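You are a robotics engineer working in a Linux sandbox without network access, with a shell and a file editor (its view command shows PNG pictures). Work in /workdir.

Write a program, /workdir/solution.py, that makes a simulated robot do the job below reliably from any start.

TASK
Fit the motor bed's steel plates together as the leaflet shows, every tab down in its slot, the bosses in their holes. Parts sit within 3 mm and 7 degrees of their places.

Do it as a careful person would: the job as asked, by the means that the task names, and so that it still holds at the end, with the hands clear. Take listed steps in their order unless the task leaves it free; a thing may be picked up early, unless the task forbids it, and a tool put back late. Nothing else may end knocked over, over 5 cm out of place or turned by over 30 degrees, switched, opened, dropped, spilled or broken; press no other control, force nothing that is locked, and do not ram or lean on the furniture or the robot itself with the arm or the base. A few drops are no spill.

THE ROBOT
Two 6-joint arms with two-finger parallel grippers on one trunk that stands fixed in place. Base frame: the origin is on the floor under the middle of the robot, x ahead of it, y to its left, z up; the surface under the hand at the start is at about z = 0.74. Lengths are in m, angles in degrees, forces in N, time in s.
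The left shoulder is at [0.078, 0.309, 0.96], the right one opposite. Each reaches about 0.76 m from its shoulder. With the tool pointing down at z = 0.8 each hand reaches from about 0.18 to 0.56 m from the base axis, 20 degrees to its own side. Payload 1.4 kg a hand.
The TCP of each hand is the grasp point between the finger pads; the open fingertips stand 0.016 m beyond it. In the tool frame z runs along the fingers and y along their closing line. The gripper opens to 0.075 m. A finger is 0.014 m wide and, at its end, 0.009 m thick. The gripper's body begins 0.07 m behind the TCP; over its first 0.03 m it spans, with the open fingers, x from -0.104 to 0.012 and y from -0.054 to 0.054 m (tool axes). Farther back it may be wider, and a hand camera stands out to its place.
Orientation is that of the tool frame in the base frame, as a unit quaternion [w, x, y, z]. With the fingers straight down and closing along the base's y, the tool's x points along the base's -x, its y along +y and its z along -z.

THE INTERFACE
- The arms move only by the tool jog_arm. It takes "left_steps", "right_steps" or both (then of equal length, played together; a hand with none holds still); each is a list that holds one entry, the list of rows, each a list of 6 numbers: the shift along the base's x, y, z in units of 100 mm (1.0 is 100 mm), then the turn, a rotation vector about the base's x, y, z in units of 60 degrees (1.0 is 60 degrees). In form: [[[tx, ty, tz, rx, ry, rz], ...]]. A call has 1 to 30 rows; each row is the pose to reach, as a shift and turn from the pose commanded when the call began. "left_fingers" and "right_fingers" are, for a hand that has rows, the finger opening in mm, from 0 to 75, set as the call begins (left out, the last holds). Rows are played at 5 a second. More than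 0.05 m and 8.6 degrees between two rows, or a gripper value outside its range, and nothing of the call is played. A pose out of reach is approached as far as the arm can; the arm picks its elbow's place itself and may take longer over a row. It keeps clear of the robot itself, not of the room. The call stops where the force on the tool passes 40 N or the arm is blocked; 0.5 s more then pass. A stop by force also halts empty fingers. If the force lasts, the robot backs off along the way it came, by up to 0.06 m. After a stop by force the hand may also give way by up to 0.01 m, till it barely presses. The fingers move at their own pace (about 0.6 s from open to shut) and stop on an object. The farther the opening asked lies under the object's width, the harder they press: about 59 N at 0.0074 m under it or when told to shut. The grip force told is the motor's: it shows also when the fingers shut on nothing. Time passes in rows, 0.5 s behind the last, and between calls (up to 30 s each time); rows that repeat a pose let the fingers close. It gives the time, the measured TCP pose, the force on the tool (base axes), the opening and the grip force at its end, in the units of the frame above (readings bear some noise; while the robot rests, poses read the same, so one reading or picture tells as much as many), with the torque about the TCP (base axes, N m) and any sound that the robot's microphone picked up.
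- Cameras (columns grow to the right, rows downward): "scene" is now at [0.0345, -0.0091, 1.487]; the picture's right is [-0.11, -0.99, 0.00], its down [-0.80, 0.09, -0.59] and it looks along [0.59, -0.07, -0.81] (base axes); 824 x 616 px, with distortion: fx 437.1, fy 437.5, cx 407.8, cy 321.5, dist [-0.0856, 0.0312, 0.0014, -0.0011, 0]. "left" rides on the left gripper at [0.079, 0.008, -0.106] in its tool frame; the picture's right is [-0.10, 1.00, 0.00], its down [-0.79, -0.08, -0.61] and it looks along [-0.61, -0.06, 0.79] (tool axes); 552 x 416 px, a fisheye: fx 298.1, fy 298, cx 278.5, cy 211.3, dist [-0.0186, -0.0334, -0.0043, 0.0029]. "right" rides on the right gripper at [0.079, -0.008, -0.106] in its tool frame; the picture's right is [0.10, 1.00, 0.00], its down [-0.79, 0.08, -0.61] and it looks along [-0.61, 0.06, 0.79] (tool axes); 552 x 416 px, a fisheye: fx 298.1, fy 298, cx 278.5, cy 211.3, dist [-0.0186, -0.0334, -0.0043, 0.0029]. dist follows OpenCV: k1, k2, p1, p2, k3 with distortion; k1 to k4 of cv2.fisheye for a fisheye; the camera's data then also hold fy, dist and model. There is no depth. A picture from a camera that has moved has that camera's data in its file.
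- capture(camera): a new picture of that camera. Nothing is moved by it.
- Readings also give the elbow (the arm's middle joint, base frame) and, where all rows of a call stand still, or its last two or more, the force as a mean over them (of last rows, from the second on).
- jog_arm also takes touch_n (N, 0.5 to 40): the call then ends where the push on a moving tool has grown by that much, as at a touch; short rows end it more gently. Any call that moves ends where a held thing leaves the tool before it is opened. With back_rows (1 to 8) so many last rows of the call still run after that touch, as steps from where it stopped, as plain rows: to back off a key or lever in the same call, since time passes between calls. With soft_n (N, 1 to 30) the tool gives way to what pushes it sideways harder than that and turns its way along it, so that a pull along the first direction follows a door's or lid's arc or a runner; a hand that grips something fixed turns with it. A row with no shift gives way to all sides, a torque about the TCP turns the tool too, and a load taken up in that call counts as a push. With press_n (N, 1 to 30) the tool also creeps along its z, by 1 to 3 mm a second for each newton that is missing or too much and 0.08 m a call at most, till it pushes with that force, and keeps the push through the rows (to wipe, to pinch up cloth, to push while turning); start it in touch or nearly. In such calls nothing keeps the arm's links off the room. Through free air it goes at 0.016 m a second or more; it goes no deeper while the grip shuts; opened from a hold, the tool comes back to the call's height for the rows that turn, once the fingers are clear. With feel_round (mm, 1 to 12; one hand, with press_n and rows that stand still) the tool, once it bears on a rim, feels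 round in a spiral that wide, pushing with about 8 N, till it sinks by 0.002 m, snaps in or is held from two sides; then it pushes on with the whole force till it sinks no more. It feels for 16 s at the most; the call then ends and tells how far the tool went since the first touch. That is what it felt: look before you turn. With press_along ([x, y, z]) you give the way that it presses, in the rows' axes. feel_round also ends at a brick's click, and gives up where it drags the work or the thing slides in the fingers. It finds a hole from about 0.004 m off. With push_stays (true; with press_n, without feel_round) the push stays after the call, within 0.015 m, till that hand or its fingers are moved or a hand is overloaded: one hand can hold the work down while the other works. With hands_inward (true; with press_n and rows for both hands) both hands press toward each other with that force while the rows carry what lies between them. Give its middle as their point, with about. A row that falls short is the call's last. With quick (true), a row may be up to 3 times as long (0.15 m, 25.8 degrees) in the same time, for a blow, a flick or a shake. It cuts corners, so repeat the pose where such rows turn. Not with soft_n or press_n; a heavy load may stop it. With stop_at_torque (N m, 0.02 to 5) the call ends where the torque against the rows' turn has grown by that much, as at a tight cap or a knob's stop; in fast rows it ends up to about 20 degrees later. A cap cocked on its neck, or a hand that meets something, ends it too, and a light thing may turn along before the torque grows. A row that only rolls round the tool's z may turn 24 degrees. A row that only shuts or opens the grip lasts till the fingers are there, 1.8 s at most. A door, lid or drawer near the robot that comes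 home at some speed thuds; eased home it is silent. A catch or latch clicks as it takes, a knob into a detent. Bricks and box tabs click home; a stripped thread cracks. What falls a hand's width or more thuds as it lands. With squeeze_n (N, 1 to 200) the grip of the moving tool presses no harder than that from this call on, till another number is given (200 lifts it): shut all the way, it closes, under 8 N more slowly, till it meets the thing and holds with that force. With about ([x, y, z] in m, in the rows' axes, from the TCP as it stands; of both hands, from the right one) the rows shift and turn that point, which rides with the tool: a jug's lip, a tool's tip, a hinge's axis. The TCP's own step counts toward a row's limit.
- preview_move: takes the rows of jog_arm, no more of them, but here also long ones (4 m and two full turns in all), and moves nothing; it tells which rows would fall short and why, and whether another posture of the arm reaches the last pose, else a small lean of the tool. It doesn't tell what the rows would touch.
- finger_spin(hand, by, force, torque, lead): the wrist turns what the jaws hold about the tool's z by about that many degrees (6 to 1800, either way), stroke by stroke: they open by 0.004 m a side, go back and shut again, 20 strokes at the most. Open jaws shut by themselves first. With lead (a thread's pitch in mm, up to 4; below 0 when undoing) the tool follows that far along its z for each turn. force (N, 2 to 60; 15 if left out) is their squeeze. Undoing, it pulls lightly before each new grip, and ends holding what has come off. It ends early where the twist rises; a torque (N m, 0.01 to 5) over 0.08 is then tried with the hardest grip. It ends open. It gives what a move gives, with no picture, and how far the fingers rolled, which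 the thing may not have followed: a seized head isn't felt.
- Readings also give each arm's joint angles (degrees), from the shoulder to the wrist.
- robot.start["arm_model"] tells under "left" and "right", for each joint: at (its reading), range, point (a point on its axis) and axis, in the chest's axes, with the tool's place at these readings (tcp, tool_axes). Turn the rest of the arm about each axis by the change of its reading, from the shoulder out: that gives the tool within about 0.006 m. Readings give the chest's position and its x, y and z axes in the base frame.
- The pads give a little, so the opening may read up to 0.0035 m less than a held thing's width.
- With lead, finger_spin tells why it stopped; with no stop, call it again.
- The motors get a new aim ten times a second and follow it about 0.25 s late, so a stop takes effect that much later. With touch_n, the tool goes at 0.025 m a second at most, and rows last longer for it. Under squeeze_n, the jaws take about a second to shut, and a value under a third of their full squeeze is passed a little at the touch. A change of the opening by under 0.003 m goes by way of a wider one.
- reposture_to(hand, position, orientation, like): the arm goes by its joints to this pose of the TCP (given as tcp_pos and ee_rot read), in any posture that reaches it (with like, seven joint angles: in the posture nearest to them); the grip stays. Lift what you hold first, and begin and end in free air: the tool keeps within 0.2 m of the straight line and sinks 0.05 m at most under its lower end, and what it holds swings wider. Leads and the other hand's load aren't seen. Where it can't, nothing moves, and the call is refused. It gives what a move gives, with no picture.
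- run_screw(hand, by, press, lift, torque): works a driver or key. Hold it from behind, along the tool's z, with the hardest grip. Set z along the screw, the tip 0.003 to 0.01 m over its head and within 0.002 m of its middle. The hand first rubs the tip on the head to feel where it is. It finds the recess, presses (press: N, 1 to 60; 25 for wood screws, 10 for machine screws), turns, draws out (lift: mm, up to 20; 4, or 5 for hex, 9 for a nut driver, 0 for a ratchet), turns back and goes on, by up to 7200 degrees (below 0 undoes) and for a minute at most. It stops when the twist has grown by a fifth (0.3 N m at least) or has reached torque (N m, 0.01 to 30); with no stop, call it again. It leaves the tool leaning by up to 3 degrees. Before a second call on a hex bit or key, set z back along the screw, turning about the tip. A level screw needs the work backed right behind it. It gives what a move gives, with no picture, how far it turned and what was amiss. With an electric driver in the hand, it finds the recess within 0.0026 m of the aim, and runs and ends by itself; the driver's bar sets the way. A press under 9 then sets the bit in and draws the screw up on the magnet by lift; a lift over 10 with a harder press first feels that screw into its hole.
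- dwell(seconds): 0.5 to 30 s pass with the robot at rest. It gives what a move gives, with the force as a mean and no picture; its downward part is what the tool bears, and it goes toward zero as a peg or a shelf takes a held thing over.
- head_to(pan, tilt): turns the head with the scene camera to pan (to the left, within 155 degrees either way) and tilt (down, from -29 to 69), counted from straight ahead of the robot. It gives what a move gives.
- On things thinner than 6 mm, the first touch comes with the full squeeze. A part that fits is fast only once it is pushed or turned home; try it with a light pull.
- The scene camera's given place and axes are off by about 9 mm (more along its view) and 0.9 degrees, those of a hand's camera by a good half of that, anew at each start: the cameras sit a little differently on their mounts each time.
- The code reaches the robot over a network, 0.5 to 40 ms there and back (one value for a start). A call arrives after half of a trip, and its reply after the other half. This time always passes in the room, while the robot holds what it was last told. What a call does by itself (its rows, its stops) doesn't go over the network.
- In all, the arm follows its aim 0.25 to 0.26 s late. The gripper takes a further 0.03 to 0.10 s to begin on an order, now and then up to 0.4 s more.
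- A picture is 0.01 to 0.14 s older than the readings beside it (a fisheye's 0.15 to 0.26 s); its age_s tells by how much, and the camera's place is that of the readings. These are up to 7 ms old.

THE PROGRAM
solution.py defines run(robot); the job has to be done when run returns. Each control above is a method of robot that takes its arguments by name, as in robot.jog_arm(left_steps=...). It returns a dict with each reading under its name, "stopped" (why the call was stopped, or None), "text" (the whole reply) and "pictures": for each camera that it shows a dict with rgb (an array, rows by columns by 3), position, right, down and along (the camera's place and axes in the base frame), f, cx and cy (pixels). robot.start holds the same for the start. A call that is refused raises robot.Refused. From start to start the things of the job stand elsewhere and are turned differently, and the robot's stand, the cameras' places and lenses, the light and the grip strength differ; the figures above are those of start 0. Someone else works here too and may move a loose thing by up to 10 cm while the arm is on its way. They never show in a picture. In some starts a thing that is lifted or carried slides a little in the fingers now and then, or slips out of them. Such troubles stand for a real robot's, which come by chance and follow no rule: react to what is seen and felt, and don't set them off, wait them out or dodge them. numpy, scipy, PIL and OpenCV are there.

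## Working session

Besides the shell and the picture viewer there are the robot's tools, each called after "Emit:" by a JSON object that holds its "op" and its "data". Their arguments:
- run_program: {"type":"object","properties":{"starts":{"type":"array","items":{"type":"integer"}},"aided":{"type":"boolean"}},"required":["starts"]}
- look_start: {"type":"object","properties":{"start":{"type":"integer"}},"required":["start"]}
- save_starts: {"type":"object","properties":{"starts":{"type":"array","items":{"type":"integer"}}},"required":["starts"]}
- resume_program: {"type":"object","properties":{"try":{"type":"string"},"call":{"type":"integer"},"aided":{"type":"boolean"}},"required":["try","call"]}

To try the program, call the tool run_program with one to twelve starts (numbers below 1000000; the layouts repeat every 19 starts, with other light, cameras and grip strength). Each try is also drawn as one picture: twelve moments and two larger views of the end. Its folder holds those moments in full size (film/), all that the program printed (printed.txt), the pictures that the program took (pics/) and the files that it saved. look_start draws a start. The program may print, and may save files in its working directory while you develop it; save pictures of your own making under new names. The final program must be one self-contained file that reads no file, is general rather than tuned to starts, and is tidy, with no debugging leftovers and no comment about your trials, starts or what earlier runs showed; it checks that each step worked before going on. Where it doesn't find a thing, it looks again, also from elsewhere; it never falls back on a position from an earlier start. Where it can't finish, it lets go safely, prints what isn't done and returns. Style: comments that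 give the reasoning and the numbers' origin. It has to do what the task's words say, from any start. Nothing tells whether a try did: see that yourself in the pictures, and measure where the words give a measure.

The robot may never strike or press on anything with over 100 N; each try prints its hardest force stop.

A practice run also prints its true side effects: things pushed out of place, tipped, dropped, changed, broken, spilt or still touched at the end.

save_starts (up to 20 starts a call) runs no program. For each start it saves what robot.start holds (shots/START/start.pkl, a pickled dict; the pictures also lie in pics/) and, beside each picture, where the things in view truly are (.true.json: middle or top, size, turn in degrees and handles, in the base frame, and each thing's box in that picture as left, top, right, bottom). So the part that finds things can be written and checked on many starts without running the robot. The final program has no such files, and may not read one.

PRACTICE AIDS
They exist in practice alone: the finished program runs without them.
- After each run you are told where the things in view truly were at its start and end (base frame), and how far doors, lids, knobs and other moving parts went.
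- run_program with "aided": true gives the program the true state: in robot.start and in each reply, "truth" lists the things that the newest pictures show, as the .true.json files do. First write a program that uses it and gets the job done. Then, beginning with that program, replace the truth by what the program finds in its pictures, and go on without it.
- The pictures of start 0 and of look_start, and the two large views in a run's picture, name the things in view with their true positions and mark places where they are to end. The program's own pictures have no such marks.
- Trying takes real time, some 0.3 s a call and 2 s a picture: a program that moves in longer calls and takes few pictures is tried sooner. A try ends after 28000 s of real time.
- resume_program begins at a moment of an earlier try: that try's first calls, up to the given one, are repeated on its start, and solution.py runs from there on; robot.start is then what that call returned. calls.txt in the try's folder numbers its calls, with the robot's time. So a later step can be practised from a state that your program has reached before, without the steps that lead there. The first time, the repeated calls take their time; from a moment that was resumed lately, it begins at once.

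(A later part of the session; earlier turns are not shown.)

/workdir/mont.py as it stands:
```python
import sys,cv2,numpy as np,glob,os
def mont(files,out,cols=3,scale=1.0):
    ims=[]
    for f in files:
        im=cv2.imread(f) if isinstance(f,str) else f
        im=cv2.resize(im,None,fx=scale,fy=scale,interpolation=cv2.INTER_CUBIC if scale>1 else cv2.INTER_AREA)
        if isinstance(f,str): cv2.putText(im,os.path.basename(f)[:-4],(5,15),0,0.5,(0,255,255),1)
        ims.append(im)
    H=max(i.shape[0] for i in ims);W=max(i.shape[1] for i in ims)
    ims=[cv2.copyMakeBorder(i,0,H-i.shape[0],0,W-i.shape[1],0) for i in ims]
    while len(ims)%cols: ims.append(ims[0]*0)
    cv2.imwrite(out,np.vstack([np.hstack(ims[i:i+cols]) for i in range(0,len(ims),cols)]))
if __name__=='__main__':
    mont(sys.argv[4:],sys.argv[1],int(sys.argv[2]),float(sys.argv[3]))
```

```bash
cd /workdir && cat src/j_fit.py rec.py e7.py dev.py
```

```text
# --------------------------------------------------------------------------------------
# Putting a held part into its place.
# --------------------------------------------------------------------------------------

def watch(bench, arm, poses):
    """Bring the other hand's camera to where it sees most of the held part, which is to go through these poses.

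    Returns the camera to watch with, which is the head's if the hand finds no place.
    """
    watcher = bench.arms[other(arm.hand)]
    worker = [arm.things(arm.rough_angles(place @ inverse(arm.grip))) for place in poses]
    parts = [Thing(arm.held.shape, place) for place in poses]
    others = [thing for thing in bench.things if thing is not arm.held]
    obstacles = Obstacles(others + parts, bench.wall, arm=sum(worker, []))
    view, side = copy.copy(watcher.newest_view), 1 if watcher.hand == "right" else -1
    view.blockers, rated = worker[0], []
    for yaw, pitch, aside in itertools.product(range(-30, 151, 20), (-10, -30, -50), (-30, 0, 30)):
        for distance in (0.2, 0.25, 0.3, 0.36):
            tool = viewpoint(watcher.hand, parts[0].middle - [0, 0, 0.01], side * yaw, pitch, distance, aside=aside)
            angles = watcher.rough_angles(tool)
            if leeway(angles) > 6 and bench.clearance(watcher, angles, obstacles, WIDE) > 22 * MM:
                view.pose = tool @ watcher.calibration.mount
                edges = Edges(view, parts[:1], others)
                # Edges that run along the part say nothing of where it is lengthwise.
                rated.append((len(edges) * np.sum(np.abs(edges.tangents @ poses[0][:3, 0]) < 0.8), tool))
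                break
    for score, tool in sorted(rated, key=lambda entry: -entry[0])[:8]:
        goal = watcher.angles_for(tool)
        if bench.route(watcher, goal, WIDE):
            trace('watch', np.sqrt(score))  #DEV
            try:
                bench.travel(watcher, goal, fingers=WIDE)
                return watcher.hand
            except Trouble as trouble:
                note(trouble)
    bench.park(watcher)
    return "scene"


def measure_held(bench, arm, watcher, doubt):
    """Where the part sits in the hand, from the hand's own camera, which sees it edge on, and the watching one."""
    thing, views = arm.held, [bench.look(camera) for camera in (arm.hand, watcher)]
    if not any(view.anchored for view in views):
        raise Lost(bench.sole)
    tool, before = arm.tool, thing.pose
    result = refit(views, thing, bench.things, spreads((doubt / MM, 0.5, doubt / MM), (0, doubt / MM, 0.4)), tool)
    if result.support < 0.6:      # it may have slid or swung between the pads
        slid, middle = Thing(thing.shape, before), apply(tool, 10 * MM * EZ)
        swings = [about(middle, turn(tool[:3, 1], a)) for a in range(-32, 33, 4)]
        wide = refit(views, slid, [t for t in bench.things if t is not thing], spreads((10, 0.7, 10), (0.7, 12, 0.7)), tool,
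                     swings, grid(1.5 * MM, 21 * MM, 0, 21 * MM) @ tool[:3, :3].T)
        trace('slid?', result.support, result.evidence, wide.six * UNITS, wide.support, wide.evidence)  #DEV
        if wide.evidence > 1.15 * result.evidence:
            thing.pose, result = slid.pose, wide
    trace('held', [int(v.anchored) for v in views], result.six * UNITS, result.support, result.count, 'drift', arm.drift * UNITS)  #DEV
    if doubt > MM or result.support < 0.6: show('held', views, [thing, bench.sole] + bench.fitted, bench.things, (before, tool))  #DEV
    if result.support < 0.3:
        raise Trouble(f"the {thing.shape.name} is not to be seen in the hand")
    arm.grip = inverse(tool) @ thing.pose


def hover(bench, arm, watcher, place):
    """Hold the part still at this pose, as the cameras see it."""
    for _ in range(3):
        arm.steady(place @ inverse(arm.grip), 0.7 * MM)
        measure_held(bench, arm, watcher, MM)
        miss = np.linalg.norm(arm.held.probes - apply(place, arm.held.shape.probes), axis=1).max()
        trace('  hover', offset(arm, place) * UNITS, miss / MM)  #DEV
        if miss < 2.5 * MM:
            break
    if miss > 1.0 * MM:
        arm.steady(place @ inverse(arm.grip), 0.7 * MM)


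def offset(arm, goal):
    """Of the held part from its goal, in the goal's axes, by the joints' readings."""
    return to_six(inverse(goal) @ arm.tool @ arm.grip)


def press(arm, goal, poses, forces, shake=None):
    """Lead the part through poses and push with forces (N), both in the goal's frame, one of each a row."""
    back, foot = inverse(arm.grip), apply(arm.grip, EZ * arm.held.shape.box[0, 2])
    arm.follow([arm.angles_for(goal @ place @ back) for place in poses], [(goal[:3, :3] @ force, foot) for force in forces],
               shake=None if shake is None else [shake] * (len(poses) - 1) + [0])
    trace('  press', np.array(forces[-1]), '->', offset(arm, goal) * UNITS)  #DEV
    peek(arm, goal)  #DEV


def ramp(start, end, count):
    return [np.array(start) + (np.array(end) - np.array(start)) * (i + 1) / count for i in range(count)]


def catch_slot(bench, arm, watcher, goal):
    """Get tabs or a spigot into their openings, which have 0.4 mm to spare a side and no lead-in.

    The part leans, so that one edge of its foot is lowest. That edge lands inside the opening, short of the far wall,
    and is dragged against the wall; there the rest of the foot has room and drops in.
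    """
    shape = arm.held.shape
    inward = (SHOULDER[arm.hand] - goal[:3, 3]) @ goal[:3, :3] * [1, 1, 0]
    inward = unit(inward) if shape is BOSS else np.sign(inward) * EY
    half, lean = (6, 9) if shape is BOSS else (2.5, 6)
    corner = inward * half * MM + EZ * shape.box[0, 2]
    tilt = pose(axes=rotation(cross(EZ, inward) * lean * DEG))

    def at(short, height):
        foot = corner + inward * (0.4 * MM - short) + EZ * (height + ENTRY[shape])
        return pose(foot) @ tilt @ pose(-corner)
    hover(bench, arm, watcher, goal @ at(1.6 * MM, 3 * MM))
    down, pull, caught = -3.5 * EZ, 3.5 * inward, ENTRY[shape] - 3 * MM
    press(arm, goal, [at(1.6 * MM, z) for z in ramp(3 * MM, 0, 3)] + [at(1.6 * MM, 0)] * 4, [0 * EZ] * 3 + ramp(0 * EZ, down, 4))
    if offset(arm, goal)[2] > caught:
        press(arm, goal, [at(short, -0.5 * MM) for short in ramp(1.6 * MM, 0, 8)], ramp(down, down + pull, 8))
    for size in (0, 2.5, 4):
        if offset(arm, goal)[2] < caught:
            return True
        # The pull fades, or the wall's friction would hold the foot up.
        forces = [1.8 * down + pull * (1 - row / 15) + cross(EZ, inward) * size * np.sin(row * np.pi / 4) for row in range(16)]
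        press(arm, goal, [at(0, -MM)] * 16, forces, shake=1.6)
    return offset(arm, goal)[2] < caught


def way_down(shape, height):
    """A rail comes down with one end lower, so that it meets its four tabs one after the other."""
    return shift(z=height) @ turn(EY, np.clip(height / (75 * MM) / DEG, 0, 3) * (shape is RAIL))


def work_down(arm, goal):
    """Lower the part. Where it catches, push and waggle it, each time a little more; whether it got down."""
    shape, stalls = arm.held.shape, 0
    while stalls < 5:
        start = offset(arm, goal)
        height = start[2]
        if stalls == 0:
            end = to_six(way_down(shape, max(height - 16 * MM, 0)))
            poses = [from_six(six) for six in ramp(start * [0, 0, 1, 1, 1, 0], end, 8)]
            press(arm, goal, poses + poses[-1:] * 2, [-4 * EZ * (height < 20 * MM)] * 10)
        else:
            phases = np.arange(24) * np.pi / 6
            size = (stalls - 1) / 3
            press(arm, goal, [way_down(shape, height - 2 * MM) @ turn(EZ, 2.0 * size * np.sin(1.5 * a)) for a in phases],
                  [np.array([3.5 * size * np.sin(a), 4 * size * np.sin(2 * a), -6]) for a in phases], shake=1.6)
        now = offset(arm, goal)[2]
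        if now < 0.7 * MM:
            return True
        stalls = 0 if height - now > (11 * MM if stalls == 0 else 2.5 * MM) else stalls + 1
    return False


def resting_on(bench, shape, home):
    """A rail's or boss's pose on the parts that carry it, as these truly sit."""
    carriers, spots = {RAIL: ((MIDDLE_RIB, END_RIB), [(x, 0, 0) for x in both_ways(25, 75)]),
                       BOSS: ((RAIL,), [(0, 0, -10)])}.get(shape, ((), []))
    shifts = []
    for spot in apply(home, np.array(spots).reshape(-1, 3) * MM):
        under = min((thing for thing in bench.fitted if thing.shape in carriers),
                    key=lambda thing: thing.nearest(spot[None], 0.05))
        shifts.append(apply(under.pose @ inverse(under.home), spot) - spot)
    return pose(np.mean(shifts, 0) * [1, 1, 0.5]) @ home if shifts else home


def misfit(thing, home):
    """How far a part stands above its place at the worst point, and how far its middle is to the side."""
    if thing.shape is BOSS:
        home = home @ turn(EZ, heading(home[:3, :3].T @ thing.pose[:3, 0]))
    else:
        home = min((home @ half for half in HALF_TURNS), key=lambda place: np.abs(place - thing.pose).sum())
    miss = thing.probes - apply(home, thing.shape.probes)
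    return miss[:, 2].max(), np.linalg.norm(miss[:, :2].mean(0)), home


def accept(bench, thing, home):
    """Count a part as fitted if it is within the task's 3 mm; one that stands on its tabs is over 6 mm too high."""
    tidy_pose(thing)
    high, aside, home = misfit(thing, home)
    if max(high, aside) < 3 * MM:
        thing.home = home
        bench.loose.remove(thing)
        bench.fitted.append(thing)
    return thing.home is not None


def check_fitted(bench, views, things):
    """Parts have some play in their places, and are nudged by those that come after them."""
    for thing in things:
        spread = spreads((0.7, 0.7, 2), (2, 2, 0) if thing.shape is BOSS else (2, 1, 0.7))
        start = to_six(inverse(thing.home) @ thing.pose)
        result = fit(views, [Thing(thing.shape, thing.home)], thing.home, spread,
                     [other for other in bench.things if other is not thing], start=start)
        if result.count > 40 and result.support > 0.4:
            thing.pose = result.motion @ thing.home
        trace('   ', thing.shape.name, result.six * UNITS, result.support, result.count, 'misfit', np.array(misfit(thing, thing.home)[:2]) / MM)  #DEV


def set_in(bench, arm, home):
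    thing, goal = arm.held, resting_on(bench, arm.held.shape, home)
    entry = ENTRY[thing.shape]
    high = goal @ shift(z=entry + 30 * MM)
    bench.travel(arm, arm.angles_for(high @ inverse(arm.grip)))
    thing.likely = [goal @ shift(z=z) for z in (0, entry)] + thing.likely
    watcher = watch(bench, arm, [goal @ shift(z=entry + 15 * MM), goal, goal @ shift(z=entry + 50 * MM)])
    for attempt in range(3):
        measure_held(bench, arm, watcher, 2.5 * MM)
        trace('  high', offset(arm, goal) * UNITS, 'goal', to_six(inverse(home) @ goal)[:3] / MM)  #DEV
        if not plan_move([as_held(arm)], home, around(bench, thing), entry + 20 * MM):
            raise Trouble(f"the {thing.shape.name} has slid too far in the fingers")
        if thing.shape in (LONG_RIB, EYE, BOSS):
            caught = catch_slot(bench, arm, watcher, goal)
        else:                     # notches have lead-ins, and the rail's slots more room
            hover(bench, arm, watcher, goal @ way_down(thing.shape, entry + (7 if thing.shape is RAIL else 4) * MM))
            caught = True
        if caught and work_down(arm, goal):
            break
        trace('  stuck')  #DEV
        arm.follow([arm.angles] * 2)
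        arm.glide(shift(z=entry + 18 * MM - offset(arm, goal)[2]) @ arm.tool, 3 * MM)
    else:
        raise Trouble(f"the {thing.shape.name} does not go in")
    let_go(arm, 45 * MM)
    thing.pose = goal
    views = [bench.look(camera) for camera in (arm.hand, watcher)]
    result = refit(views, thing, bench.things, spreads((1, 1, 3), (3, 2, 1)), goal)
    trace('FITTED', thing.shape.name, result.six * UNITS, result.support, result.count)  #DEV
    show('fitted', views, [thing], bench.things)  #DEV
    if result.support < 0.42:
        raise Lost(thing)
    if not accept(bench, thing, home):
        raise Trouble(f"the {thing.shape.name} is not right down")
    check_fitted(bench, views, bench.fitted)
# dev only: records every reply (without pixels) so that a run can be replayed offline
import pickle,time,traceback,os
class Recorder:
    def __init__(s,robot):
        s._r=robot; s.start=robot.start; s.Refused=robot.Refused; s.log=[('start',{},s._strip(robot.start))]
    def _strip(s,r):
        r=dict(r); r['pictures']={k:{a:b for a,b in p.items() if a!='rgb'} for k,p in r.get('pictures',{}).items()}; return r
    def __getattr__(s,name):
        def f(**kw):
            try: r=getattr(s._r,name)(**kw)
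            except s.Refused as e: s.log.append((name,kw,{'refused':str(e)})); raise
            s.log.append((name,kw,s._strip(r))); return r
        return f
    def save(s): pickle.dump(s.log,open('log.pkl','wb'))
UNITS=np.r_[[1000]*3,[1/DEG]*3]
np.set_printoptions(precision=2,suppress=True,linewidth=200)
_T={'r':None,'f':None,'t0':time.time()}
def _fmt(w):
    if isinstance(w,(float,np.floating)): return '%.2f'%w
    if isinstance(w,np.ndarray): return '['+' '.join('%.2f'%x if np.abs(w).max()>0.9 or w.size!=3 else '%.3f'%x for x in w.ravel())+']'
    if isinstance(w,(tuple,list)): return '('+' '.join(map(_fmt,w))+')'
    return str(w)
def trace(*w):
    line=' '.join(map(_fmt,w))
    if _T['r'] is None: print(line); return
    if _T['f'] is None: _T['f']=open('trace.txt','w')
    _T['f'].write('%d %s\n'%(len(_T['r'].log)-1+_T.get('base',0),line)); _T['f'].flush()
def _overlay(view,things,others,scale=2):
    im=cv2.resize(view.rgb[...,::-1],None,fx=scale,fy=scale,interpolation=cv2.INTER_CUBIC); e=Edges(view,things,others,3.0)
    if len(e):
        _,px,n=e.draw(np.eye(4)); w,c=e.look(px,n,2); m=(c*np.exp(-0.5*(w/0.8)**2)).max(1)
        for p,g in zip(px,m): cv2.circle(im,tuple(int(round(v*8)) for v in ((p+0.5)*scale-0.5)),6,(0,255,0) if g>0.3 else (0,0,255),-1,cv2.LINE_AA,3)
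    return im
def show(name,views,things,others,extra=None):
    if _T['r'] is None: return
    memo={}; pickle.dump([_pack([things,others,extra,[v.blockers for v in views]],memo),[(dict(v.picture,rgb=cv2.imencode('.png',v.rgb)[1]),v.pose,cv2.imencode('.png',v.usable)[1],v.anchored) for v in views]],open('s%04d_%s.pkl'%(len(_T['r'].log)-1,name),'wb'))
    ims=[]
    for v in views:
        im=_overlay(v,things,others); c=np.clip(v.project(things[0].middle).round().astype(int),(180,150),v.size-np.array([180,150]))*2
        ims.append(im[c[1]-300:c[1]+300,c[0]-360:c[0]+360])
    cv2.imwrite('s%04d_%s.jpg'%(len(_T['r'].log)-1,name),np.hstack(ims),[1,88])
def _shapes():
    d={s.name:s for s in (SOLE,LONG_RIB,MIDDLE_RIB,END_RIB,EYE,RAIL,BOSS,LONG_STAND,SHORT_STAND,REST,BLOCK,LEAFLET,DECK,PALM,CAMERA)}
    d.update({'finger':FINGERS[1],'finger-':FINGERS[-1],'arm':LIMBS[3],'arm1':LIMBS[1],'arm2':LIMBS[2]}); return d
def _pack(o,memo):
    if id(o) in memo: return ('ref',memo[id(o)])
    if isinstance(o,Shape): return ('shape',[k for k,v in _shapes().items() if v is o][0])
    if isinstance(o,Link): return ('link',)
    if isinstance(o,(Bench,Arm,Thing,View,Calibration)):
        memo[id(o)]=n=len(memo); d=dict(o.__dict__)
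        if isinstance(o,View): d={k:d[k] for k in ('focal','centre','dist','fisheye','pose','size','usable')}
        return ('obj',n,type(o).__name__,{k:_pack(v,memo) for k,v in d.items()})
    if isinstance(o,dict): return ('dict',[(_pack(k,memo),_pack(v,memo)) for k,v in o.items()])
    if isinstance(o,(list,tuple,set)): return (type(o).__name__,[_pack(v,memo) for v in o])
    return ('val',o)
def _unpack(p,link,memo):
    k=p[0]
    if k=='ref': return memo[p[1]]
    if k=='shape': return _shapes()[p[1]]
    if k=='link': return link
    if k=='obj':
        o=memo[p[1]]=object.__new__(globals()[p[2]]); o.__dict__.update({a:_unpack(v,link,memo) for a,v in p[3].items()}); return o
    if k=='dict': return {_unpack(a,link,memo):_unpack(v,link,memo) for a,v in p[1]}
    if k in('list','tuple','set'): return {'list':list,'tuple':tuple,'set':set}[k](_unpack(v,link,memo) for v in p[1])
    return p[1]
def checkpoint(bench):
    if _T['r'] is None: return
    _T['r'].save()
    if os.path.exists('/workdir/v/stop') or time.time()-_T['t0']>float(open('/workdir/v/limit').read()): raise KeyboardInterrupt
    n=len(_T['r'].log)-1
    while _T['r'].log[n][0]=='capture': n-=1
    n+=_T.get('base',0); trace('checkpoint',n,'t',bench.link.reading['time'],'wall',int(time.time()-_T['t0']),'cpu',int(time.process_time()),'MB',__import__('resource').getrusage(0).ru_maxrss//1000); pickle.dump(_pack(bench,{}),open('cp%d.pkl'%n,'wb'))
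def restore(path,robot):
    return _unpack(pickle.load(open(path,'rb')),Link(robot),{})
def load_shown(path):
    p,V=pickle.load(open(path,'rb')); things,others,extra,bl=_unpack(p,None,{}); views=[]
    for (pic,ps,us,an),b in zip(V,bl):
        v=View(dict(pic,rgb=cv2.imdecode(pic['rgb'],1))); v.pose=ps; v.usable=cv2.imdecode(us,0); v.anchored=an; v.blockers=b; views.append(v)
    return views,things,others,extra
def peek(arm,goal):
    b=_T.get('peek')
    if b is None: return
    drift,cal=arm.drift,arm.calibration; learn=cal.learn; cal.learn=lambda *a:None
    views=[b.look(h) for h in (arm.hand,other(arm.hand))]; del cal.learn
    tool=arm.tool; seen=to_six(inverse(goal)@tool@arm.grip)*UNITS
    r=refit(views,arm.held,b.things,spreads((2,0.7,2),(1.0,2,0.5)),frame=tool)
    trace('     peek by camera',seen,'in hand',r.six*UNITS,r.support); show('peek',views,[arm.held,b.sole]+b.fitted,b.things,(tool@arm.grip,tool)); arm.drift=drift
def run(robot):
    cv2.setNumThreads(1)
    robot=Recorder(robot); _T['r']=robot
    try:
        if robot.start['time']>1:
            path,n=open('/workdir/v/resume.txt').read().split(); _T['base']=int(n); open('base.txt','w').write(path+' '+n); b=restore('/workdir/runs/%s/cp%s.pkl'%(path,n),robot)
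        else:
            b=Bench(robot); survey(b)
        if os.path.exists('/workdir/v/peek'): _T['peek']=b
        do_job(b); trace('END',len(open_places(b)),'open')
    except BaseException:
        trace(traceback.format_exc()); print(traceback.format_exc(limit=-1,chain=False)[-300:])
    finally: robot.save()
import glob,json,pickle,os,time,sys
for f in sorted(glob.glob('/workdir/src/*.py')): exec(compile(open(f).read(),f,'exec'))
from mont import mont
exec(open("/workdir/rec.py").read())
np.set_printoptions(precision=2,suppress=True,linewidth=200)
def loadview(path):
    d=json.load(open(path+'.json')); d['rgb']=cv2.imread(path+'.png')[...,::-1].copy(); return View(d)
def overlay(view,things,others=(),scale=2,crop=None,color=(0,255,0),gap=2.0,im=None):
    if im is None: im=cv2.resize(view.rgb[...,::-1],None,fx=scale,fy=scale,interpolation=cv2.INTER_CUBIC)
    if things:
      e=Edges(view,things,others,gap)
      if len(e):
        _,px,n=e.draw(np.eye(4)); w,c=e.look(px,n,2); m=(c*np.exp(-0.5*(w/0.8)**2)).max(1)
        for p,g in zip(px,m):
            cv2.circle(im,tuple(int(round(v*8)) for v in ((p+0.5)*scale-0.5)),5,color if g>0.3 else (0,0,255),-1,cv2.LINE_AA,3)
    if crop is not None: im=im[crop[1]*scale:crop[3]*scale,crop[0]*scale:crop[2]*scale]
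    return im
def measure_old(pairs,face,sym=(1,1,1),reach=3,minn=3):
    acc={}
    for v,t,others in pairs:
        e=Edges(v,[t],others,1.0); P,px,n=e.draw(np.eye(4)); w,c=e.look(px,n,reach)
        sc=c*np.exp(-0.5*(w/reach)**2); k=sc.argmax(1); r=w[np.arange(len(k)),k]; ok=sc.max(1)>0.4
        S=t.shape
        for i in np.flatnonzero(ok):
            j=e.index[i]
            if abs(S.first[j]@face)<0.99: continue
            if S.first[j]@t.pose[:3,:3].T@(v.eye-P[i])<0: continue
            o=t.pose[:3,:3]@S.second[j]; g=(v.project(P[i]+1e-5*o)-px[i])@n[i]/1e-5
            if abs(g)<700: continue
            mid=S.points[S.edge==S.edge[j]].mean(0)*1000; nn=S.second[j].copy()
            for a in range(3):
                if sym[a] and mid[a]<-1e-6: mid[a]*=-1; nn[a]*=-1
            mid=mid-np.array(face)*(mid@face)
            acc.setdefault((tuple(np.round(mid,1)+0),tuple(np.round(nn,1)+0)),[]).append(r[i]/g*1000)
    for k in sorted(acc):
        if len(acc[k])>=minn: print('  ',[float(x) for x in k[0]],[float(x) for x in k[1]],'%.2f'%np.median(acc[k]),len(acc[k]))
def lock(path,things,others=(),sp=(8,4)):
    v=loadview(path); best=None
    for a in (0,1):
        f=fit([v],things,v.pose,spreads(*sp),others,reach=(16,12,8,5,3,2,1.2,1.0,1.0)[a*2:])
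        if best is None or f.evidence>best.evidence: best=f
    f=best; v.pose=inverse(f.motion)@v.pose; print(path[-9:],f.six[:3]*1000,f.six[3:]/DEG,round(f.support,2),f.count); return v

def lock2(path,things,others=(),wide=0.036):
    v=loadview(path); e=Edges(v,things,others)
    mid=e.points.mean(0); ax=unit(mid-v.eye)
    off=grid(0.002,wide,wide)@v.pose[:3,:2].T
    hits=scan(e,[about(mid,turn(EZ,a))@pose(ax*d) for a in(-6,-3,0,3,6) for d in(-0.01,0,0.01)],off,2.0)
    fs=[fit([v],things,v.pose,spreads(15,5),others,reach=(6,4,2.5,1.5,1,1),start=to_six(inverse(v.pose)@m@v.pose)) for sc,m in hits]
    f=max(fs,key=lambda f:f.evidence); v.pose=inverse(f.motion)@v.pose; print(path[-9:],f.six[:3]*1000,f.six[3:]/DEG,round(f.support,2),f.count); return v
def refit_old(V,t,sp,others=(),reach=(6,4,2.5,1.5,1,1)):
    f=fit(V,[t],t.pose,spreads(*sp),others,reach=reach); t.pose=f.motion@t.pose; print(t.shape.name,t.pose[:3,3]*1000,heading(t.pose[:3,0]),round(f.support,2),f.count); return f

class Replay:
    class Refused(Exception): pass
    class End(BaseException): pass
    def __init__(s,d,stop=None):
        s.d=d; s.log=pickle.load(open(d+'/log.pkl','rb')); s.n=0; s.stop=stop
        s.files=dict(zip([i for i,l in enumerate(s.log) if l[0]=='capture'],sorted((f for f in glob.glob(d+'/pics/*.png') if '/000_' not in f),key=lambda f:int(os.path.basename(f).split('_')[0])))); s.start=s._fill(0)
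    def _fill(s,n):
        r=dict(s.log[n][2]); r['pictures']={k:dict(p,rgb=cv2.imread(s.files[n] if n else '%s/pics/000_%s.png'%(s.d,k))[...,::-1].copy()) for k,p in r.get('pictures',{}).items()}; return r
    def __getattr__(s,name):
        def f(**kw):
            s.n+=1
            if s.n>=len(s.log) or s.n==s.stop: raise s.End()
            if s.log[s.n][0]!=name: print('replay diverged at',s.n,name,s.log[s.n][0]); raise s.End()
            if 'refused' in s.log[s.n][2]: raise s.Refused()
            return s._fill(s.n)
        return f
def truth(s):
    T=[]
    for f in glob.glob(f'/workdir/shots/{s%19}/pics/*.true.json'):
        for t in json.load(open(f))["things"]:
            if not any(t['name']==u['name'] and np.allclose(t['centre'],u['centre'],atol=0.003) for u in T): T.append(t)
    return T
def survey_data(s):
    sole,V=pickle.load(open('/workdir/v/survey%d.pkl'%s,'rb')); views=[]
    for p,ps,us,an in V:
        v=View(p); v.pose=ps; v.usable=us; v.anchored=an; v.picture=p; views.append(v)
    return Thing(SOLE,sole),views
def truth_in(s,sole):
    T=truth(s); c=[t for t in T if t['name']=='sole plate'][0]['centre']
    X=sole.pose@turn(EZ,0 if sole.pose[0,0]>0 else 180)@inverse(pose((c[0],c[1],0.748)))
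    for t in T: t['p']=apply(X,np.array(t['centre']))
    return T
SH={s.name:s for s in (SOLE,LONG_RIB,MIDDLE_RIB,END_RIB,EYE,RAIL,BOSS,LONG_STAND,SHORT_STAND,REST,BLOCK,LEAFLET)}
def known_data(s): return [Thing(SH[n],p) for n,p in pickle.load(open('/workdir/v/known%d.pkl'%s,'rb'))]
def crop_at(v,things,others,scale=3,half=(110,80),at=None):
    c=v.project(np.mean([t.middle for t in things],0) if at is None else at).round().astype(int)
    c=np.clip(c,half,v.size-np.array(half))
    return overlay(v,things,others,scale=scale,crop=(c[0]-half[0],c[1]-half[1],c[0]+half[0],c[1]+half[1]))
def fake_bench(s):
    class R: start=pickle.load(open('/workdir/shots/%d/start.pkl'%s,'rb'))
    K=[Thing(SH[n],p) for n,p in pickle.load(open('/workdir/v/all%d.pkl'%s,'rb'))]
    rr=Replay('/workdir/runs/01%d_start%d'%(s>9,s)); b=Bench(rr)
    for arm in b.arms.values(): b.park(arm)
    b.find_sole()
    for h in HANDS: b.calibrate(b.arms[h])
    b.sole=K[0]; b.loose=[t for t in K if t.shape in PLATES+(RAIL,BOSS)]; b.fixtures=[t for t in K[1:] if t not in b.loose]; b.floor=TABLE; b.wall=[t for t in K if t.shape is LEAFLET][0].pose[0,3]+0.04
    return b
_fb=fake_bench
def fake_bench(s):
    f='/workdir/v/cal%d.pkl'%s
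    if not os.path.exists(f):
        b=_fb(s); pickle.dump([(a.calibration.values,a.calibration.mount,a.goal) for a in b.arms.values()],open(f,'wb')); return b
    class R: start=pickle.load(open('/workdir/shots/%d/start.pkl'%s,'rb'))
    b=Bench(R); K=[Thing(SH[n],p) for n,p in pickle.load(open('/workdir/v/all%d.pkl'%s,'rb'))]
    for a,(v,m,g) in zip(b.arms.values(),pickle.load(open(f,'rb'))): a.calibration.values=v; a.calibration.mount=m; a.goal=g; a.calibration.unshift=inverse(about(SHOULDER[a.hand],from_six(v[:6])))
    b.sole=K[0]; b.loose=[t for t in K if t.shape in PLATES+(RAIL,BOSS)]; b.fixtures=[t for t in K[1:] if t not in b.loose]; b.floor=TABLE; b.wall=[t for t in K if t.shape is LEAFLET][0].pose[0,3]+0.04
    return b
def replay_from(run,n,stop=None,cp=None):
    """bench restored at checkpoint n of a run, with a robot that replays from there"""
    rr=Replay('/workdir/runs/'+run,stop); base=int(open('/workdir/runs/%s/base.txt'%run).read().split()[1]) if os.path.exists('/workdir/runs/%s/base.txt'%run) else 0
    rr.n=n-base; k=rr.n
    while rr.log[k][0]=='capture': k-=1
    rr.start=dict(rr.log[k][2])
    return restore(cp or '/workdir/runs/%s/cp%d.pkl'%(run,n),rr)
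```

```bash
cd /workdir && cat src/c_vision.py
```

```text
# --------------------------------------------------------------------------------------
# Seeing: a shape's edges are drawn into a picture and slid onto the edges found there.
# --------------------------------------------------------------------------------------

def gradients(image):
    """The squares and the product of the slopes to the right and downward, as means over the colours."""
    gx, gy = (cv2.Sobel(image, cv2.CV_32F, *d, ksize=3, scale=1 / 8) for d in ((1, 0), (0, 1)))
    return [cv2.transform(a * b, np.full((1, 3), 1 / 3)) for a, b in ((gx, gx), (gx, gy), (gy, gy))]


class View:
    """A picture, its lens, and where the camera is believed to be."""

    def __init__(self, picture):
        self.rgb = np.asarray(picture["rgb"])
        self.focal = np.array([picture["f"], picture.get("fy", picture["f"])])
        self.centre = np.array([picture["cx"], picture["cy"]])
        self.dist = np.array(picture.get("dist", np.zeros(5)))
        self.fisheye = picture.get("model") == "fisheye"
        self.told = pose(picture["position"], orthonormal(np.c_[picture["right"], picture["down"], picture["along"]]))
        self.pose = self.told.copy()
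        self.size = np.array(self.rgb.shape[1::-1])
        self.image = cv2.GaussianBlur(self.rgb.astype(np.float32), (0, 0), 0.6)
        self.image *= 130 / np.clip(np.median(self.image), 60, 200)   # so that contrasts compare between cameras
        self.usable = np.zeros(self.rgb.shape[:2], np.uint8)
        self.usable[3:-3, 3:-3] = 1
        if self.fisheye:          # the lens's circle ends about 280 px from the middle
            rows, columns = np.indices(self.usable.shape)
            self.usable[np.hypot(columns - self.centre[0], rows - self.centre[1]) > 0.92 * self.focal[0]] = 0
        self.blockers = []        # parts of the robot that stood in the way
        self._contrast = {}

    @property
    def eye(self):
        return self.pose[:3, 3]

    def project(self, points):
        return self.project_local((points - self.eye) @ self.pose[:3, :3])

    def project_local(self, local):
        k = self.dist
        if self.fisheye:
            radius = np.maximum(np.hypot(local[..., 0], local[..., 1]), 1e-9)
            angle = np.arctan2(radius, local[..., 2])
            a2 = np.minimum(angle * angle, 1.5)
            flat = local[..., :2] * (angle * (1 + a2 * (k[0] + a2 * (k[1] + a2 * (k[2] + a2 * k[3])))) / radius)[..., None]
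        else:
            depth = np.maximum(local[..., 2], 1e-3)
            x, y = local[..., 0] / depth, local[..., 1] / depth
            r2 = np.minimum(x * x + y * y, 3)
            scale = 1 + r2 * (k[0] + r2 * (k[1] + r2 * k[4]))
            flat = np.stack([x * scale + 2 * k[2] * x * y + k[3] * (r2 + 2 * x * x),
                             y * scale + 2 * k[3] * x * y + k[2] * (r2 + 2 * y * y)], -1)
        return flat * self.focal + self.centre

    def rays(self, pixels):
        """Directions, in the room's axes, in which these pixels look."""
        pixels = np.asarray(pixels, float)
        flat = (pixels - self.centre) / self.focal
        for _ in range(12):
            radius = np.maximum(np.linalg.norm(flat, axis=-1, keepdims=True), 1e-9)
            local = (np.concatenate([flat / radius * np.sin(radius), np.cos(radius)], -1) if self.fisheye
                     else np.concatenate([flat, np.ones_like(radius)], -1))
            flat = flat + (pixels - self.project_local(local)) / self.focal
        return unit(local) @ self.pose[:3, :3].T

    def on_level(self, pixels, height):
        rays = self.rays(pixels)
        return self.eye + rays * ((height - self.eye[2]) / np.minimum(rays[..., 2:], -1e-3))

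    def shows(self, pixels):
        at = np.clip(np.rint(pixels).astype(int), 0, self.size - 1)
        return self.usable[at[..., 1], at[..., 0]] > 0

    def blank(self, outline, margin):
        """Leave out what lies behind this outline (points in the camera's frame), and `margin` px around it."""
        corners = [np.rint(self.project_local(outline)).astype(np.int32)]
        cv2.fillPoly(self.usable, corners, 0)
        cv2.polylines(self.usable, corners, True, 0, 2 * margin + 1)

    def contrast(self, slack):
        """For eight directions, how clearly an edge runs that way within `slack` px of each pixel (up to 120)."""
        if slack not in self._contrast:
            xx, xy, yy = gradients(self.image)
            maps = []
            for a in np.arange(8) * np.pi / 8:
                c, s = np.float32(np.cos(a)), np.float32(np.sin(a))
                across = c * c * xx + 2 * c * s * xy + s * s * yy
                sharp = np.maximum(across - 2 * (xx + yy - across), 0)
                sharp /= sharp + np.float32(36)
                # In clutter everything matches a little, so take off what is usual in the neighbourhood.
                sharp = cv2.GaussianBlur(sharp, (0, 0), slack) - 0.7 * cv2.blur(sharp, (int(8 * slack) + 5,) * 2)
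                maps.append(np.rint(120 * sharp * self.usable).astype(np.int8))
            self._contrast[slack] = np.array(maps)
        return self._contrast[slack]


class Edges:
    """The edge points of some things that one view should show, about `gap` pixels apart."""

    def __init__(self, view, things, others=(), gap=3.0):
        self.view = view
        parts = []
        for number, thing in enumerate(things):
            shape, eye = thing.shape, apply(inverse(thing.pose), view.eye)
            sight = eye - shape.points
            reach = np.linalg.norm(sight, axis=1)
            sight /= reach[:, None]
            facing = np.c_[np.sum(sight * shape.first, 1), np.sum(sight * shape.second, 1)]
            first, second = (facing > 0).T
            end_on = np.sqrt(np.maximum(1 - np.sum(sight * shape.tangents, 1) ** 2, 0))
            # The far edge of a face seen at under 7 degrees would be taken for its near edge.
            keep = np.where(shape.sharp, facing.max(1) > 0.12, first != second) & (end_on > 0.25)
            keep &= shape.rank < shape.spacing * end_on * view.focal[0] / reach / gap
            index = np.flatnonzero(keep)
            index = index[view.shows(view.project(apply(thing.pose, shape.points[index])))]
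            lifted = shape.points[index] + 0.2 * MM * (shape.first[index] + shape.second[index]) + 0.5 * MM * sight[index]
            parts.append(np.c_[apply(thing.pose, shape.points[index]), shape.tangents[index] @ thing.pose[:3, :3].T,
                               apply(thing.pose, lifted), np.full(len(index), number), index,
                               (first != second)[index], shape.edge[index] + 10000 * number])
        rows = np.vstack(parts)
        for thing in {id(t): t for t in (*things, *others, *view.blockers)}.values():
            rays, middle = rows[:, 6:9] - view.eye, thing.middle - view.eye
            close = np.flatnonzero(np.linalg.norm(cross(unit(rays), middle), axis=1) < thing.shape.radius)
            if len(close):
                back = inverse(thing.pose)
                rows = np.delete(rows, close[thing.shape.hides(apply(back, view.eye), apply(back, rows[close, 6:9]))], 0)
        self.points, self.tangents = rows[:, :3], rows[:, 3:6]
        self.owner, self.index, self.edge = (rows[:, i].astype(int) for i in (9, 10, 12))
        self.outline = rows[:, 11] > 0

    def __len__(self):
        return len(self.points)

    def draw(self, motion):
        """Pixels and their normals after the things have made this motion."""
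        points = apply(motion, self.points)
        pixels = self.view.project(points)
        along = unit(self.view.project(points + 1e-4 * self.tangents @ motion[:3, :3].T) - pixels)
        return points, pixels, np.c_[-along[:, 1], along[:, 0]]

    def look(self, pixels, normals, reach):
        """The colour steps along each normal: where they are (px) and how clear (0 to 1)."""
        steps = np.arange(-reach - 1.5, reach + 1.6, 0.5)
        along = np.c_[normals[:, 1], -normals[:, 0]]
        profile = 0
        for side in (-1.3, 0, 1.3):
            grid = ((pixels + side * along)[:, None] + steps[:, None] * normals[:, None]).astype(np.float32)
            profile = profile + cv2.remap(self.view.image, grid, None, cv2.INTER_LINEAR, borderMode=cv2.BORDER_REPLICATE) / 3
        slope = np.sqrt(np.mean((profile[:, 2:] - profile[:, :-2]) ** 2, 2))
        before, here, after = slope[:, :-2], slope[:, 1:-1], slope[:, 2:]
        peak = (here > before) & (here >= after)
        where = steps[2:-2] + 0.25 * (before - after) / np.minimum(before - 2 * here + after, -1e-6) * peak
        return where, peak * here ** 2 / (here ** 2 + 3.5 ** 2) * (0.5 + 0.5 * here / (slope.max(1, keepdims=True) + 1e-6))


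class Fit:
    """Result of fitting: the motion that the things have to make, how well they then match, how sure it is."""

    def __init__(self, motion, six, matched, covariance, sets):
        self.motion, self.six, self.covariance, self.sets = motion, six, covariance, sets
        self.each = matched
        self.count = len(matched)
        self.support = float(matched.mean()) if len(matched) else 0.0
        self.evidence = float(matched.sum())


def fit(views, things, frame, spread, others=(), reach=(4, 2.5, 1.5, 1.0), start=None, gap=3.0):
    """Move the things as one body onto the edges in the views.

    The motion is a shift and turn in `frame`, expected to be within `spread`. Each round looks a shorter
    way (`reach`, px) for an edge, and takes all edges in reach by their clearness and nearness.
    """
    back, free = inverse(frame), spread > 0
    six = np.zeros(6) if start is None else np.array(start, float)
    covariance, sets, matched = np.diag(spread ** 2), [], np.zeros(0)
    for number, width in enumerate(reach):
        if number in (0, 2):      # what is hidden changes as the things move
            base = frame @ from_six(six) @ back
            placed = [Thing(t.shape, base @ t.pose) for t in things]
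            rest = [t for t in others if t not in things]
            sets = [s for s in (Edges(view, placed, rest, gap) for view in views) if len(s)]
            base = inverse(base)
        if not sets:
            break
        found = []
        for edges in sets:
            here = frame @ from_six(six)
            points, pixels, normals = edges.draw(here @ back @ base)
            arms = points - here[:3, 3]
            pull = np.stack([np.sum((edges.view.project(points + 1e-5 * axis) - pixels) * normals, 1) / 1e-5
                             for axis in np.eye(3)], 1)
            found.append((np.c_[pull @ frame[:3, :3], cross(arms, pull) @ frame[:3, :3]],
                          *edges.look(pixels, normals, np.ceil(2 * width))))
        slopes, where, clear = (np.vstack(column) for column in zip(*found))
        step = np.zeros(6)
        for _ in range(4):
            miss = where - (slopes @ step)[:, None]
            weights = clear * np.exp(-0.5 * (miss / (0.6 * width)) ** 2)
            total = weights.sum(1)
            aim = (weights * where).sum(1) / (total + 1e-9)
            # Neighbouring points err alike, so each counts as if it were good to 1.2 px at best.
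            trust = total / (total + 0.15) * np.minimum(clear.max(1) + 0.2, 1) / max(1.2, 0.8 * width) ** 2
            matrix = (slopes.T * trust @ slopes)[np.ix_(free, free)] + np.diag(spread[free] ** -2.0)
            step[free] = np.linalg.solve(matrix, (slopes.T @ (trust * aim))[free] - six[free] / spread[free] ** 2)
        covariance[np.ix_(free, free)] = np.linalg.inv(matrix)
        matched = (clear * np.exp(-0.5 * ((where - (slopes @ step)[:, None]) / 0.8) ** 2)).max(1)
        six = np.r_[six[:3] + step[:3], rotation_vector(rotation(step[3:]) @ rotation(six[3:]))]
    return Fit(frame @ from_six(six) @ back, six, matched, covariance, sets)


def grid(step, *half_widths):
    """All offsets on a grid, with one column for each half width."""
    axes = [np.arange(-round(h / step), round(h / step) + 1) * step for h in half_widths]
    return np.stack(np.meshgrid(*axes, indexing="ij"), -1).reshape(-1, len(axes))


def scan(sets, motions, offsets, slack, keep=3, apart=8 * MM, most=160):
    """Try every motion with every offset on sets of Edges; the best few, with scores, no two nearer than `apart`."""
    sets = [edges for edges in sets if len(edges)]
    hits = []
    for motion in motions if sets else ():
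        score = np.zeros(len(offsets), np.float32)
        for edges in sets:
            view, stride = edges.view, 1 + len(edges) // most
            points, _, normals = (column[::stride] for column in edges.draw(motion))
            direction = np.rint(np.arctan2(normals[:, 1], normals[:, 0]) / (np.pi / 8)).astype(int) % 8
            local = ((points - view.eye) @ view.pose[:3, :3]).astype(np.float32)
            local = local + (offsets @ view.pose[:3, :3]).astype(np.float32)[:, None]
            at = np.clip(np.rint(view.project_local(local)).astype(int), 0, view.size - 1)
            score += view.contrast(slack)[direction, at[..., 1], at[..., 0]].sum(1) * stride
        for _ in range(keep):
            best = score.argmax()
            hits.append((float(score[best]), pose(offsets[best]) @ motion))
            score[np.linalg.norm(offsets - offsets[best], axis=1) < apart] = -np.inf
    kept = []
    for score, motion in sorted(hits, key=lambda hit: -hit[0]):
        probe = sets[0].points[::1 + len(sets[0]) // 12]
        if all(np.linalg.norm(apply(motion, probe) - apply(other, probe), axis=1).max() > apart for _, other in kept):
            kept.append((score, motion))
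            if len(kept) == keep:
                break
    return kept


def best_fit(views, things, frame, spread, others, hits, **options):
    """The best of the fits that start from each of a scan's hits."""
    fits = [fit(views, things, frame, spread, others, start=to_six(inverse(frame) @ motion @ frame), **options)
            for _, motion in hits or [(0, np.eye(4))]]
    return max(fits, key=lambda result: result.evidence)


class EdgeMap:
    """The edges of several views, drawn onto level planes over a region of the bench (its two corners).

    A level edge falls on the same cells from every view only in the plane at its true height, so it adds up there.
    """
    CELL, STEP = 1.5 * MM, 4 * MM
    FULL = 120                    # a perfectly clear edge; whole numbers add up fastest

    def __init__(self, views, region, explained=()):
        """The edges of the `explained` things are left out."""
        self.corner = np.array(region[0], float)
        self.size = 8 * np.ceil((region[1] - self.corner) / self.CELL / 8).astype(int)
        self.views, self.levels, self.masks = views, {}, [view.usable.copy() for view in views]
        for view, mask in zip(views, self.masks) if explained else ():
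            drawn = np.zeros_like(mask)
            pixels = np.rint(view.project(Edges(view, explained, gap=1.5).points)).astype(int)
            drawn[pixels[:, 1], pixels[:, 0]] = 1
            for thing in explained:
                if thing.shape is LEAFLET:    # its drawings look like parts
                    ahead = thing.probes[(thing.probes - view.eye) @ view.pose[:3, 2] > 0.05]
                    if len(ahead):
                        cv2.fillConvexPoly(drawn, cv2.convexHull(np.rint(view.project(ahead)).astype(np.int32)), 1)
            mask[cv2.dilate(drawn, np.ones((5, 5))) > 0] = 0

    def _draw(self, number):
        """For each cell, the edge's clearness times the cosine and sine of twice its direction, and the clearness."""
        cells = np.indices(self.size // 8).transpose(1, 2, 0) * 8 + 3.5
        points = np.dstack([self.corner + cells * self.CELL, np.full(cells.shape[:2], TABLE + number * self.STEP)])
        total = np.zeros((4, *self.size), np.float32)
        for view, mask in zip(self.views, self.masks):
            sight = points - view.eye
            pixels = view.project(points)
            pixels[unit(sight) @ view.pose[:3, 2] < 0.3] = -1000
            rows, columns = np.nonzero(view.shows(pixels))
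            if len(rows):
                box = np.s_[rows.min():rows.max() + 1, columns.min():columns.max() + 1]
                # Pixels to a cell, along the foreshortened way: coarse views count less.
                detail = np.minimum(view.focal[0] * self.CELL * np.abs(sight[..., 2]) / np.sum(sight ** 2, 2), 1)
                pixels, weight = (cv2.resize(a[box].astype(np.float32), None, fx=8, fy=8) for a in (pixels, detail))
                mask_here = cv2.remap(mask, pixels, None, cv2.INTER_NEAREST)
                weight *= cv2.erode(cv2.copyMakeBorder(mask_here[4:-4, 4:-4], 4, 4, 4, 4, cv2.BORDER_CONSTANT), np.ones((3, 3)))
                yy, xy, xx = gradients(cv2.remap(view.image, pixels, None, cv2.INTER_LINEAR))
                scale = weight / (xx + yy + 36)
                for plane, part in zip(total, ((yy - xx) * scale, -2 * xy * scale, (xx + yy) * scale, weight)):
                    plane[8 * box[0].start:8 * box[0].stop, 8 * box[1].start:8 * box[1].stop] += part
        return [cv2.GaussianBlur(part / (total[3] + 0.3), (0, 0), 0.8) for part in total[:3]]

    def _level(self, number):
        """How well each cell agrees with an edge at 0, 22.5, 45 and 67.5 degrees; across these, the sign turns."""
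        if number not in self.levels:
            cosine, sine, _ = self._draw(number)
            self.levels[number] = [np.rint(self.FULL * (cosine * np.cos(a) + sine * np.sin(a))).astype(np.int16)
                                   for a in np.arange(4) * np.pi / 4]
        return self.levels[number]

    def match(self, points, tangents):
        """The summed clearness of edges at these points, for each shift of them by whole cells."""
        score = np.zeros(self.size, np.int16)
        ways = np.rint(np.arctan2(tangents[:, 1], tangents[:, 0]) / (np.pi / 8)).astype(int) % 8
        cells = np.rint((points - TABLE * EZ) / [self.CELL, self.CELL, self.STEP]).astype(int)
        rows, columns = self.size.tolist()
        for (x, y, number), way in zip(cells.tolist(), ways.tolist()):
            if abs(x) < rows and abs(y) < columns:
                part = score[max(-x, 0):rows - max(x, 0), max(-y, 0):columns - max(y, 0)]
                plane = self._level(number)[way % 4][max(x, 0):rows + min(x, 0), max(y, 0):columns + min(y, 0)]
                (np.add if way < 4 else np.subtract)(part, plane, out=part)
        return score

    def find(self, points, tangents, poses, keep, apart):
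        """Where these edges, in one of the poses about the origin, match best: (score, pose) pairs."""
        best, which = np.zeros(self.size, np.int16), np.zeros(self.size, np.int16)
        for number, start in enumerate(poses):
            score = self.match(apply(start, points), tangents @ start[:3, :3].T)
            which[score > best] = number
            np.maximum(best, score, out=best)
        return [(score / self.FULL / len(points), shift(*spot) @ poses[which[cell]])
                for score, spot, cell in self._peaks(best, keep, apart)]

    def spots(self, keep):
        """Where edges of many directions crowd together, as on any small thing however it lies."""
        levels = [[cv2.GaussianBlur(plane, (0, 0), 5) for plane in self._draw(number)] for number in (3, 5)]
        score = np.max([total - np.hypot(cosine, sine) for cosine, sine, total in levels], 0)
        return [spot for _, spot, _ in self._peaks(score, keep, 22 * MM)]

    def _peaks(self, score, keep, apart):
        for _ in range(keep):
            cell = np.unravel_index(score.argmax(), score.shape)
            yield float(score[cell]), self.corner + np.array(cell) * self.CELL, cell
            cv2.circle(score, (int(cell[1]), int(cell[0])), round(apart / self.CELL), -1, -1)


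def top_edges(things, most):
    """Points and tangents on the edges that show from above and run more or less level."""
    rows = []
    for thing in things:
        shape, up = thing.shape, thing.pose[2, :3]
        first, second = shape.first @ up > 0.05, shape.second @ up > 0.05
        shown = np.where(shape.sharp, first | second, first != second) & (np.abs(shape.tangents @ up) < 0.75)
        shown &= ~shape.hides(shape.middle + up, shape.points + 0.3 * MM * (shape.first + shape.second + up))
        rows.append(np.c_[apply(thing.pose, shape.points), shape.tangents @ thing.pose[:3, :3].T,
                          shape.rank / shape.spacing][shown])
    rows = np.vstack(rows)
    rows = rows[np.argsort(rows[:, 6])[:most]]
    return rows[:, :3], rows[:, 3:6]
```

```bash
cd /workdir && grep -v -E "^\S+ +(press|hover|held|high|watch|miss|width|let go|near|  )" runs/023_start19/trace.txt | cut -c1-200 | head -70
```

```text
28 short plate stand [0.560 0.274 0.740] 0.59
28 long plate stand [0.473 -0.340 0.740] 0.64
28 rail rest [0.622 0.058 0.740] 0.79
28 boss block [0.642 -0.183 0.740] 0.85
28 sloped end rib [-0.43 -0.35 -0.24 0.27 -0.02 0.08] 0.61
28 sloped end rib [-0.21 0.15 -0.10 -0.34 -0.05 -0.15] 0.72
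28 square middle rib [1.21 0.02 0.35 -0.14 -0.09 -0.07] 0.67
28 square middle rib [0.29 -0.10 0.06 -0.09 0.06 -0.13] 0.67
28 long rib [0.31 0.16 0.16 0.14 -0.04 0.08] 0.70
28 long rib [0.22 0.01 -0.42 0.21 -0.03 -0.05] 0.69
28 lifting eye [0.09 -0.12 -0.11 -0.19 0.01 0.29] 0.71
28 lifting eye [0.40 0.00 -0.20 -0.15 -0.01 0.21] 0.66
28 (top rail [0.721 0.054 0.744] 0.74) (top rail [0.468 0.070 0.751] 0.74)
28 (round boss [0.579 -0.203 0.751] 0.71) (round boss [0.573 -0.079 0.751] 0.64) (round boss [0.413 -0.110 0.758] 0.61) (round boss [0.506 -0.014 0.759] 0.60)
28 checkpoint 28 t 58.10 wall 212 cpu 41 MB 299
28 TAKE round boss left -0.02 [0.00 0.00 -10.50 0.00 0.00 0.00]
35 PUT round boss [0.418 0.150 0.754] [0.00 0.00 1.00]
43 checkpoint 42 t 121.30 wall 300 cpu 46 MB 299
43 TAKE round boss left 3.43 [-6.16 0.00 -11.42 0.00 38.00 0.00]
49 PUT round boss [0.418 0.210 0.754] [0.00 0.00 1.00]
57 checkpoint 56 t 154.80 wall 355 cpu 50 MB 299
57 TAKE top rail left 3.37 [0.00 0.00 -13.00 0.00 0.00 0.00]
63 PUT top rail [0.448 0.420 0.743] [0.00 0.00 1.00]
70 checkpoint 69 t 186.60 wall 400 cpu 54 MB 299
70 DRAG left -45 [730.15 128.92 -117.29 -993.10] [689.97 270.92 95.47 -995.43]
72 TROUBLE the top rail has moved
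72 checkpoint 71 t 197.20 wall 423 cpu 60 MB 299
72 DRAG left -45 [737.98 127.65 -115.13 -993.35] [693.81 264.30 96.72 -995.31]
80 checkpoint 79 t 217.30 wall 483 cpu 66 MB 299
80 DRAG left -45 [693.02 268.34 251.97 -967.74] [681.54 409.21 198.13 -980.18]
88 checkpoint 87 t 235.20 wall 525 cpu 70 MB 299
88 TAKE long rib right -0.03 [1.74 0.00 -45.97 0.00 -10.00 0.00]
88 TROUBLE no clear way for the left arm
88 checkpoint 87 t 235.20 wall 562 cpu 81 MB 299
88 TAKE long rib right -0.03 [1.74 0.00 -45.97 0.00 -10.00 0.00]
88 TROUBLE no clear way for the left arm
88 checkpoint 87 t 235.20 wall 564 cpu 83 MB 299
88 TAKE long rib right -0.03 [1.74 0.00 -45.97 0.00 -10.00 0.00]
88 TROUBLE no clear way for the left arm
88 checkpoint 87 t 235.20 wall 566 cpu 84 MB 299
88 TAKE long rib right -0.03 [1.74 0.00 -45.97 0.00 -10.00 0.00]
88 TROUBLE no clear way for the left arm
88 checkpoint 87 t 235.20 wall 569 cpu 86 MB 299
88 TAKE long rib right -0.03 [1.74 0.00 -45.97 0.00 -10.00 0.00]
88 TROUBLE no clear way for the left arm
88 checkpoint 87 t 235.20 wall 572 cpu 88 MB 299
88 TAKE long rib right -0.03 [1.74 0.00 -45.97 0.00 -10.00 0.00]
88 TROUBLE no clear way for the left arm
88 checkpoint 87 t 235.20 wall 575 cpu 89 MB 299
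88 TAKE long rib right -0.03 [1.74 0.00 -45.97 0.00 -10.00 0.00]
88 TROUBLE no clear way for the left arm
88 checkpoint 87 t 235.20 wall 579 cpu 91 MB 299
88 TAKE long rib right -0.03 [1.74 0.00 -45.97 0.00 -10.00 0.00]
88 TROUBLE no clear way for the left arm
88 checkpoint 87 t 235.20 wall 582 cpu 93 MB 299
88 TAKE long rib right -0.03 [1.74 0.00 -45.97 0.00 -10.00 0.00]
88 TROUBLE no clear way for the left arm
88 checkpoint 87 t 235.20 wall 585 cpu 94 MB 299
88 TAKE long rib right -0.03 [1.74 0.00 -45.97 0.00 -10.00 0.00]
88 TROUBLE no clear way for the left arm
88 checkpoint 87 t 235.20 wall 587 cpu 96 MB 299
88 TAKE long rib right -0.03 [1.74 0.00 -45.97 0.00 -10.00 0.00]
88 TROUBLE no clear way for the left arm
88 checkpoint 87 t 235.20 wall 590 cpu 98 MB 299
88 TAKE long rib right -0.03 [1.74 0.00 -45.97 0.00 -10.00 0.00]
88 TROUBLE no clear way for the left arm
88 Traceback (most recent call last):
  File "solution.py", line 2493, in run
    do_job(b); trace('END',len(open_places(b)),'open')
    ~~~~~~^^^
```

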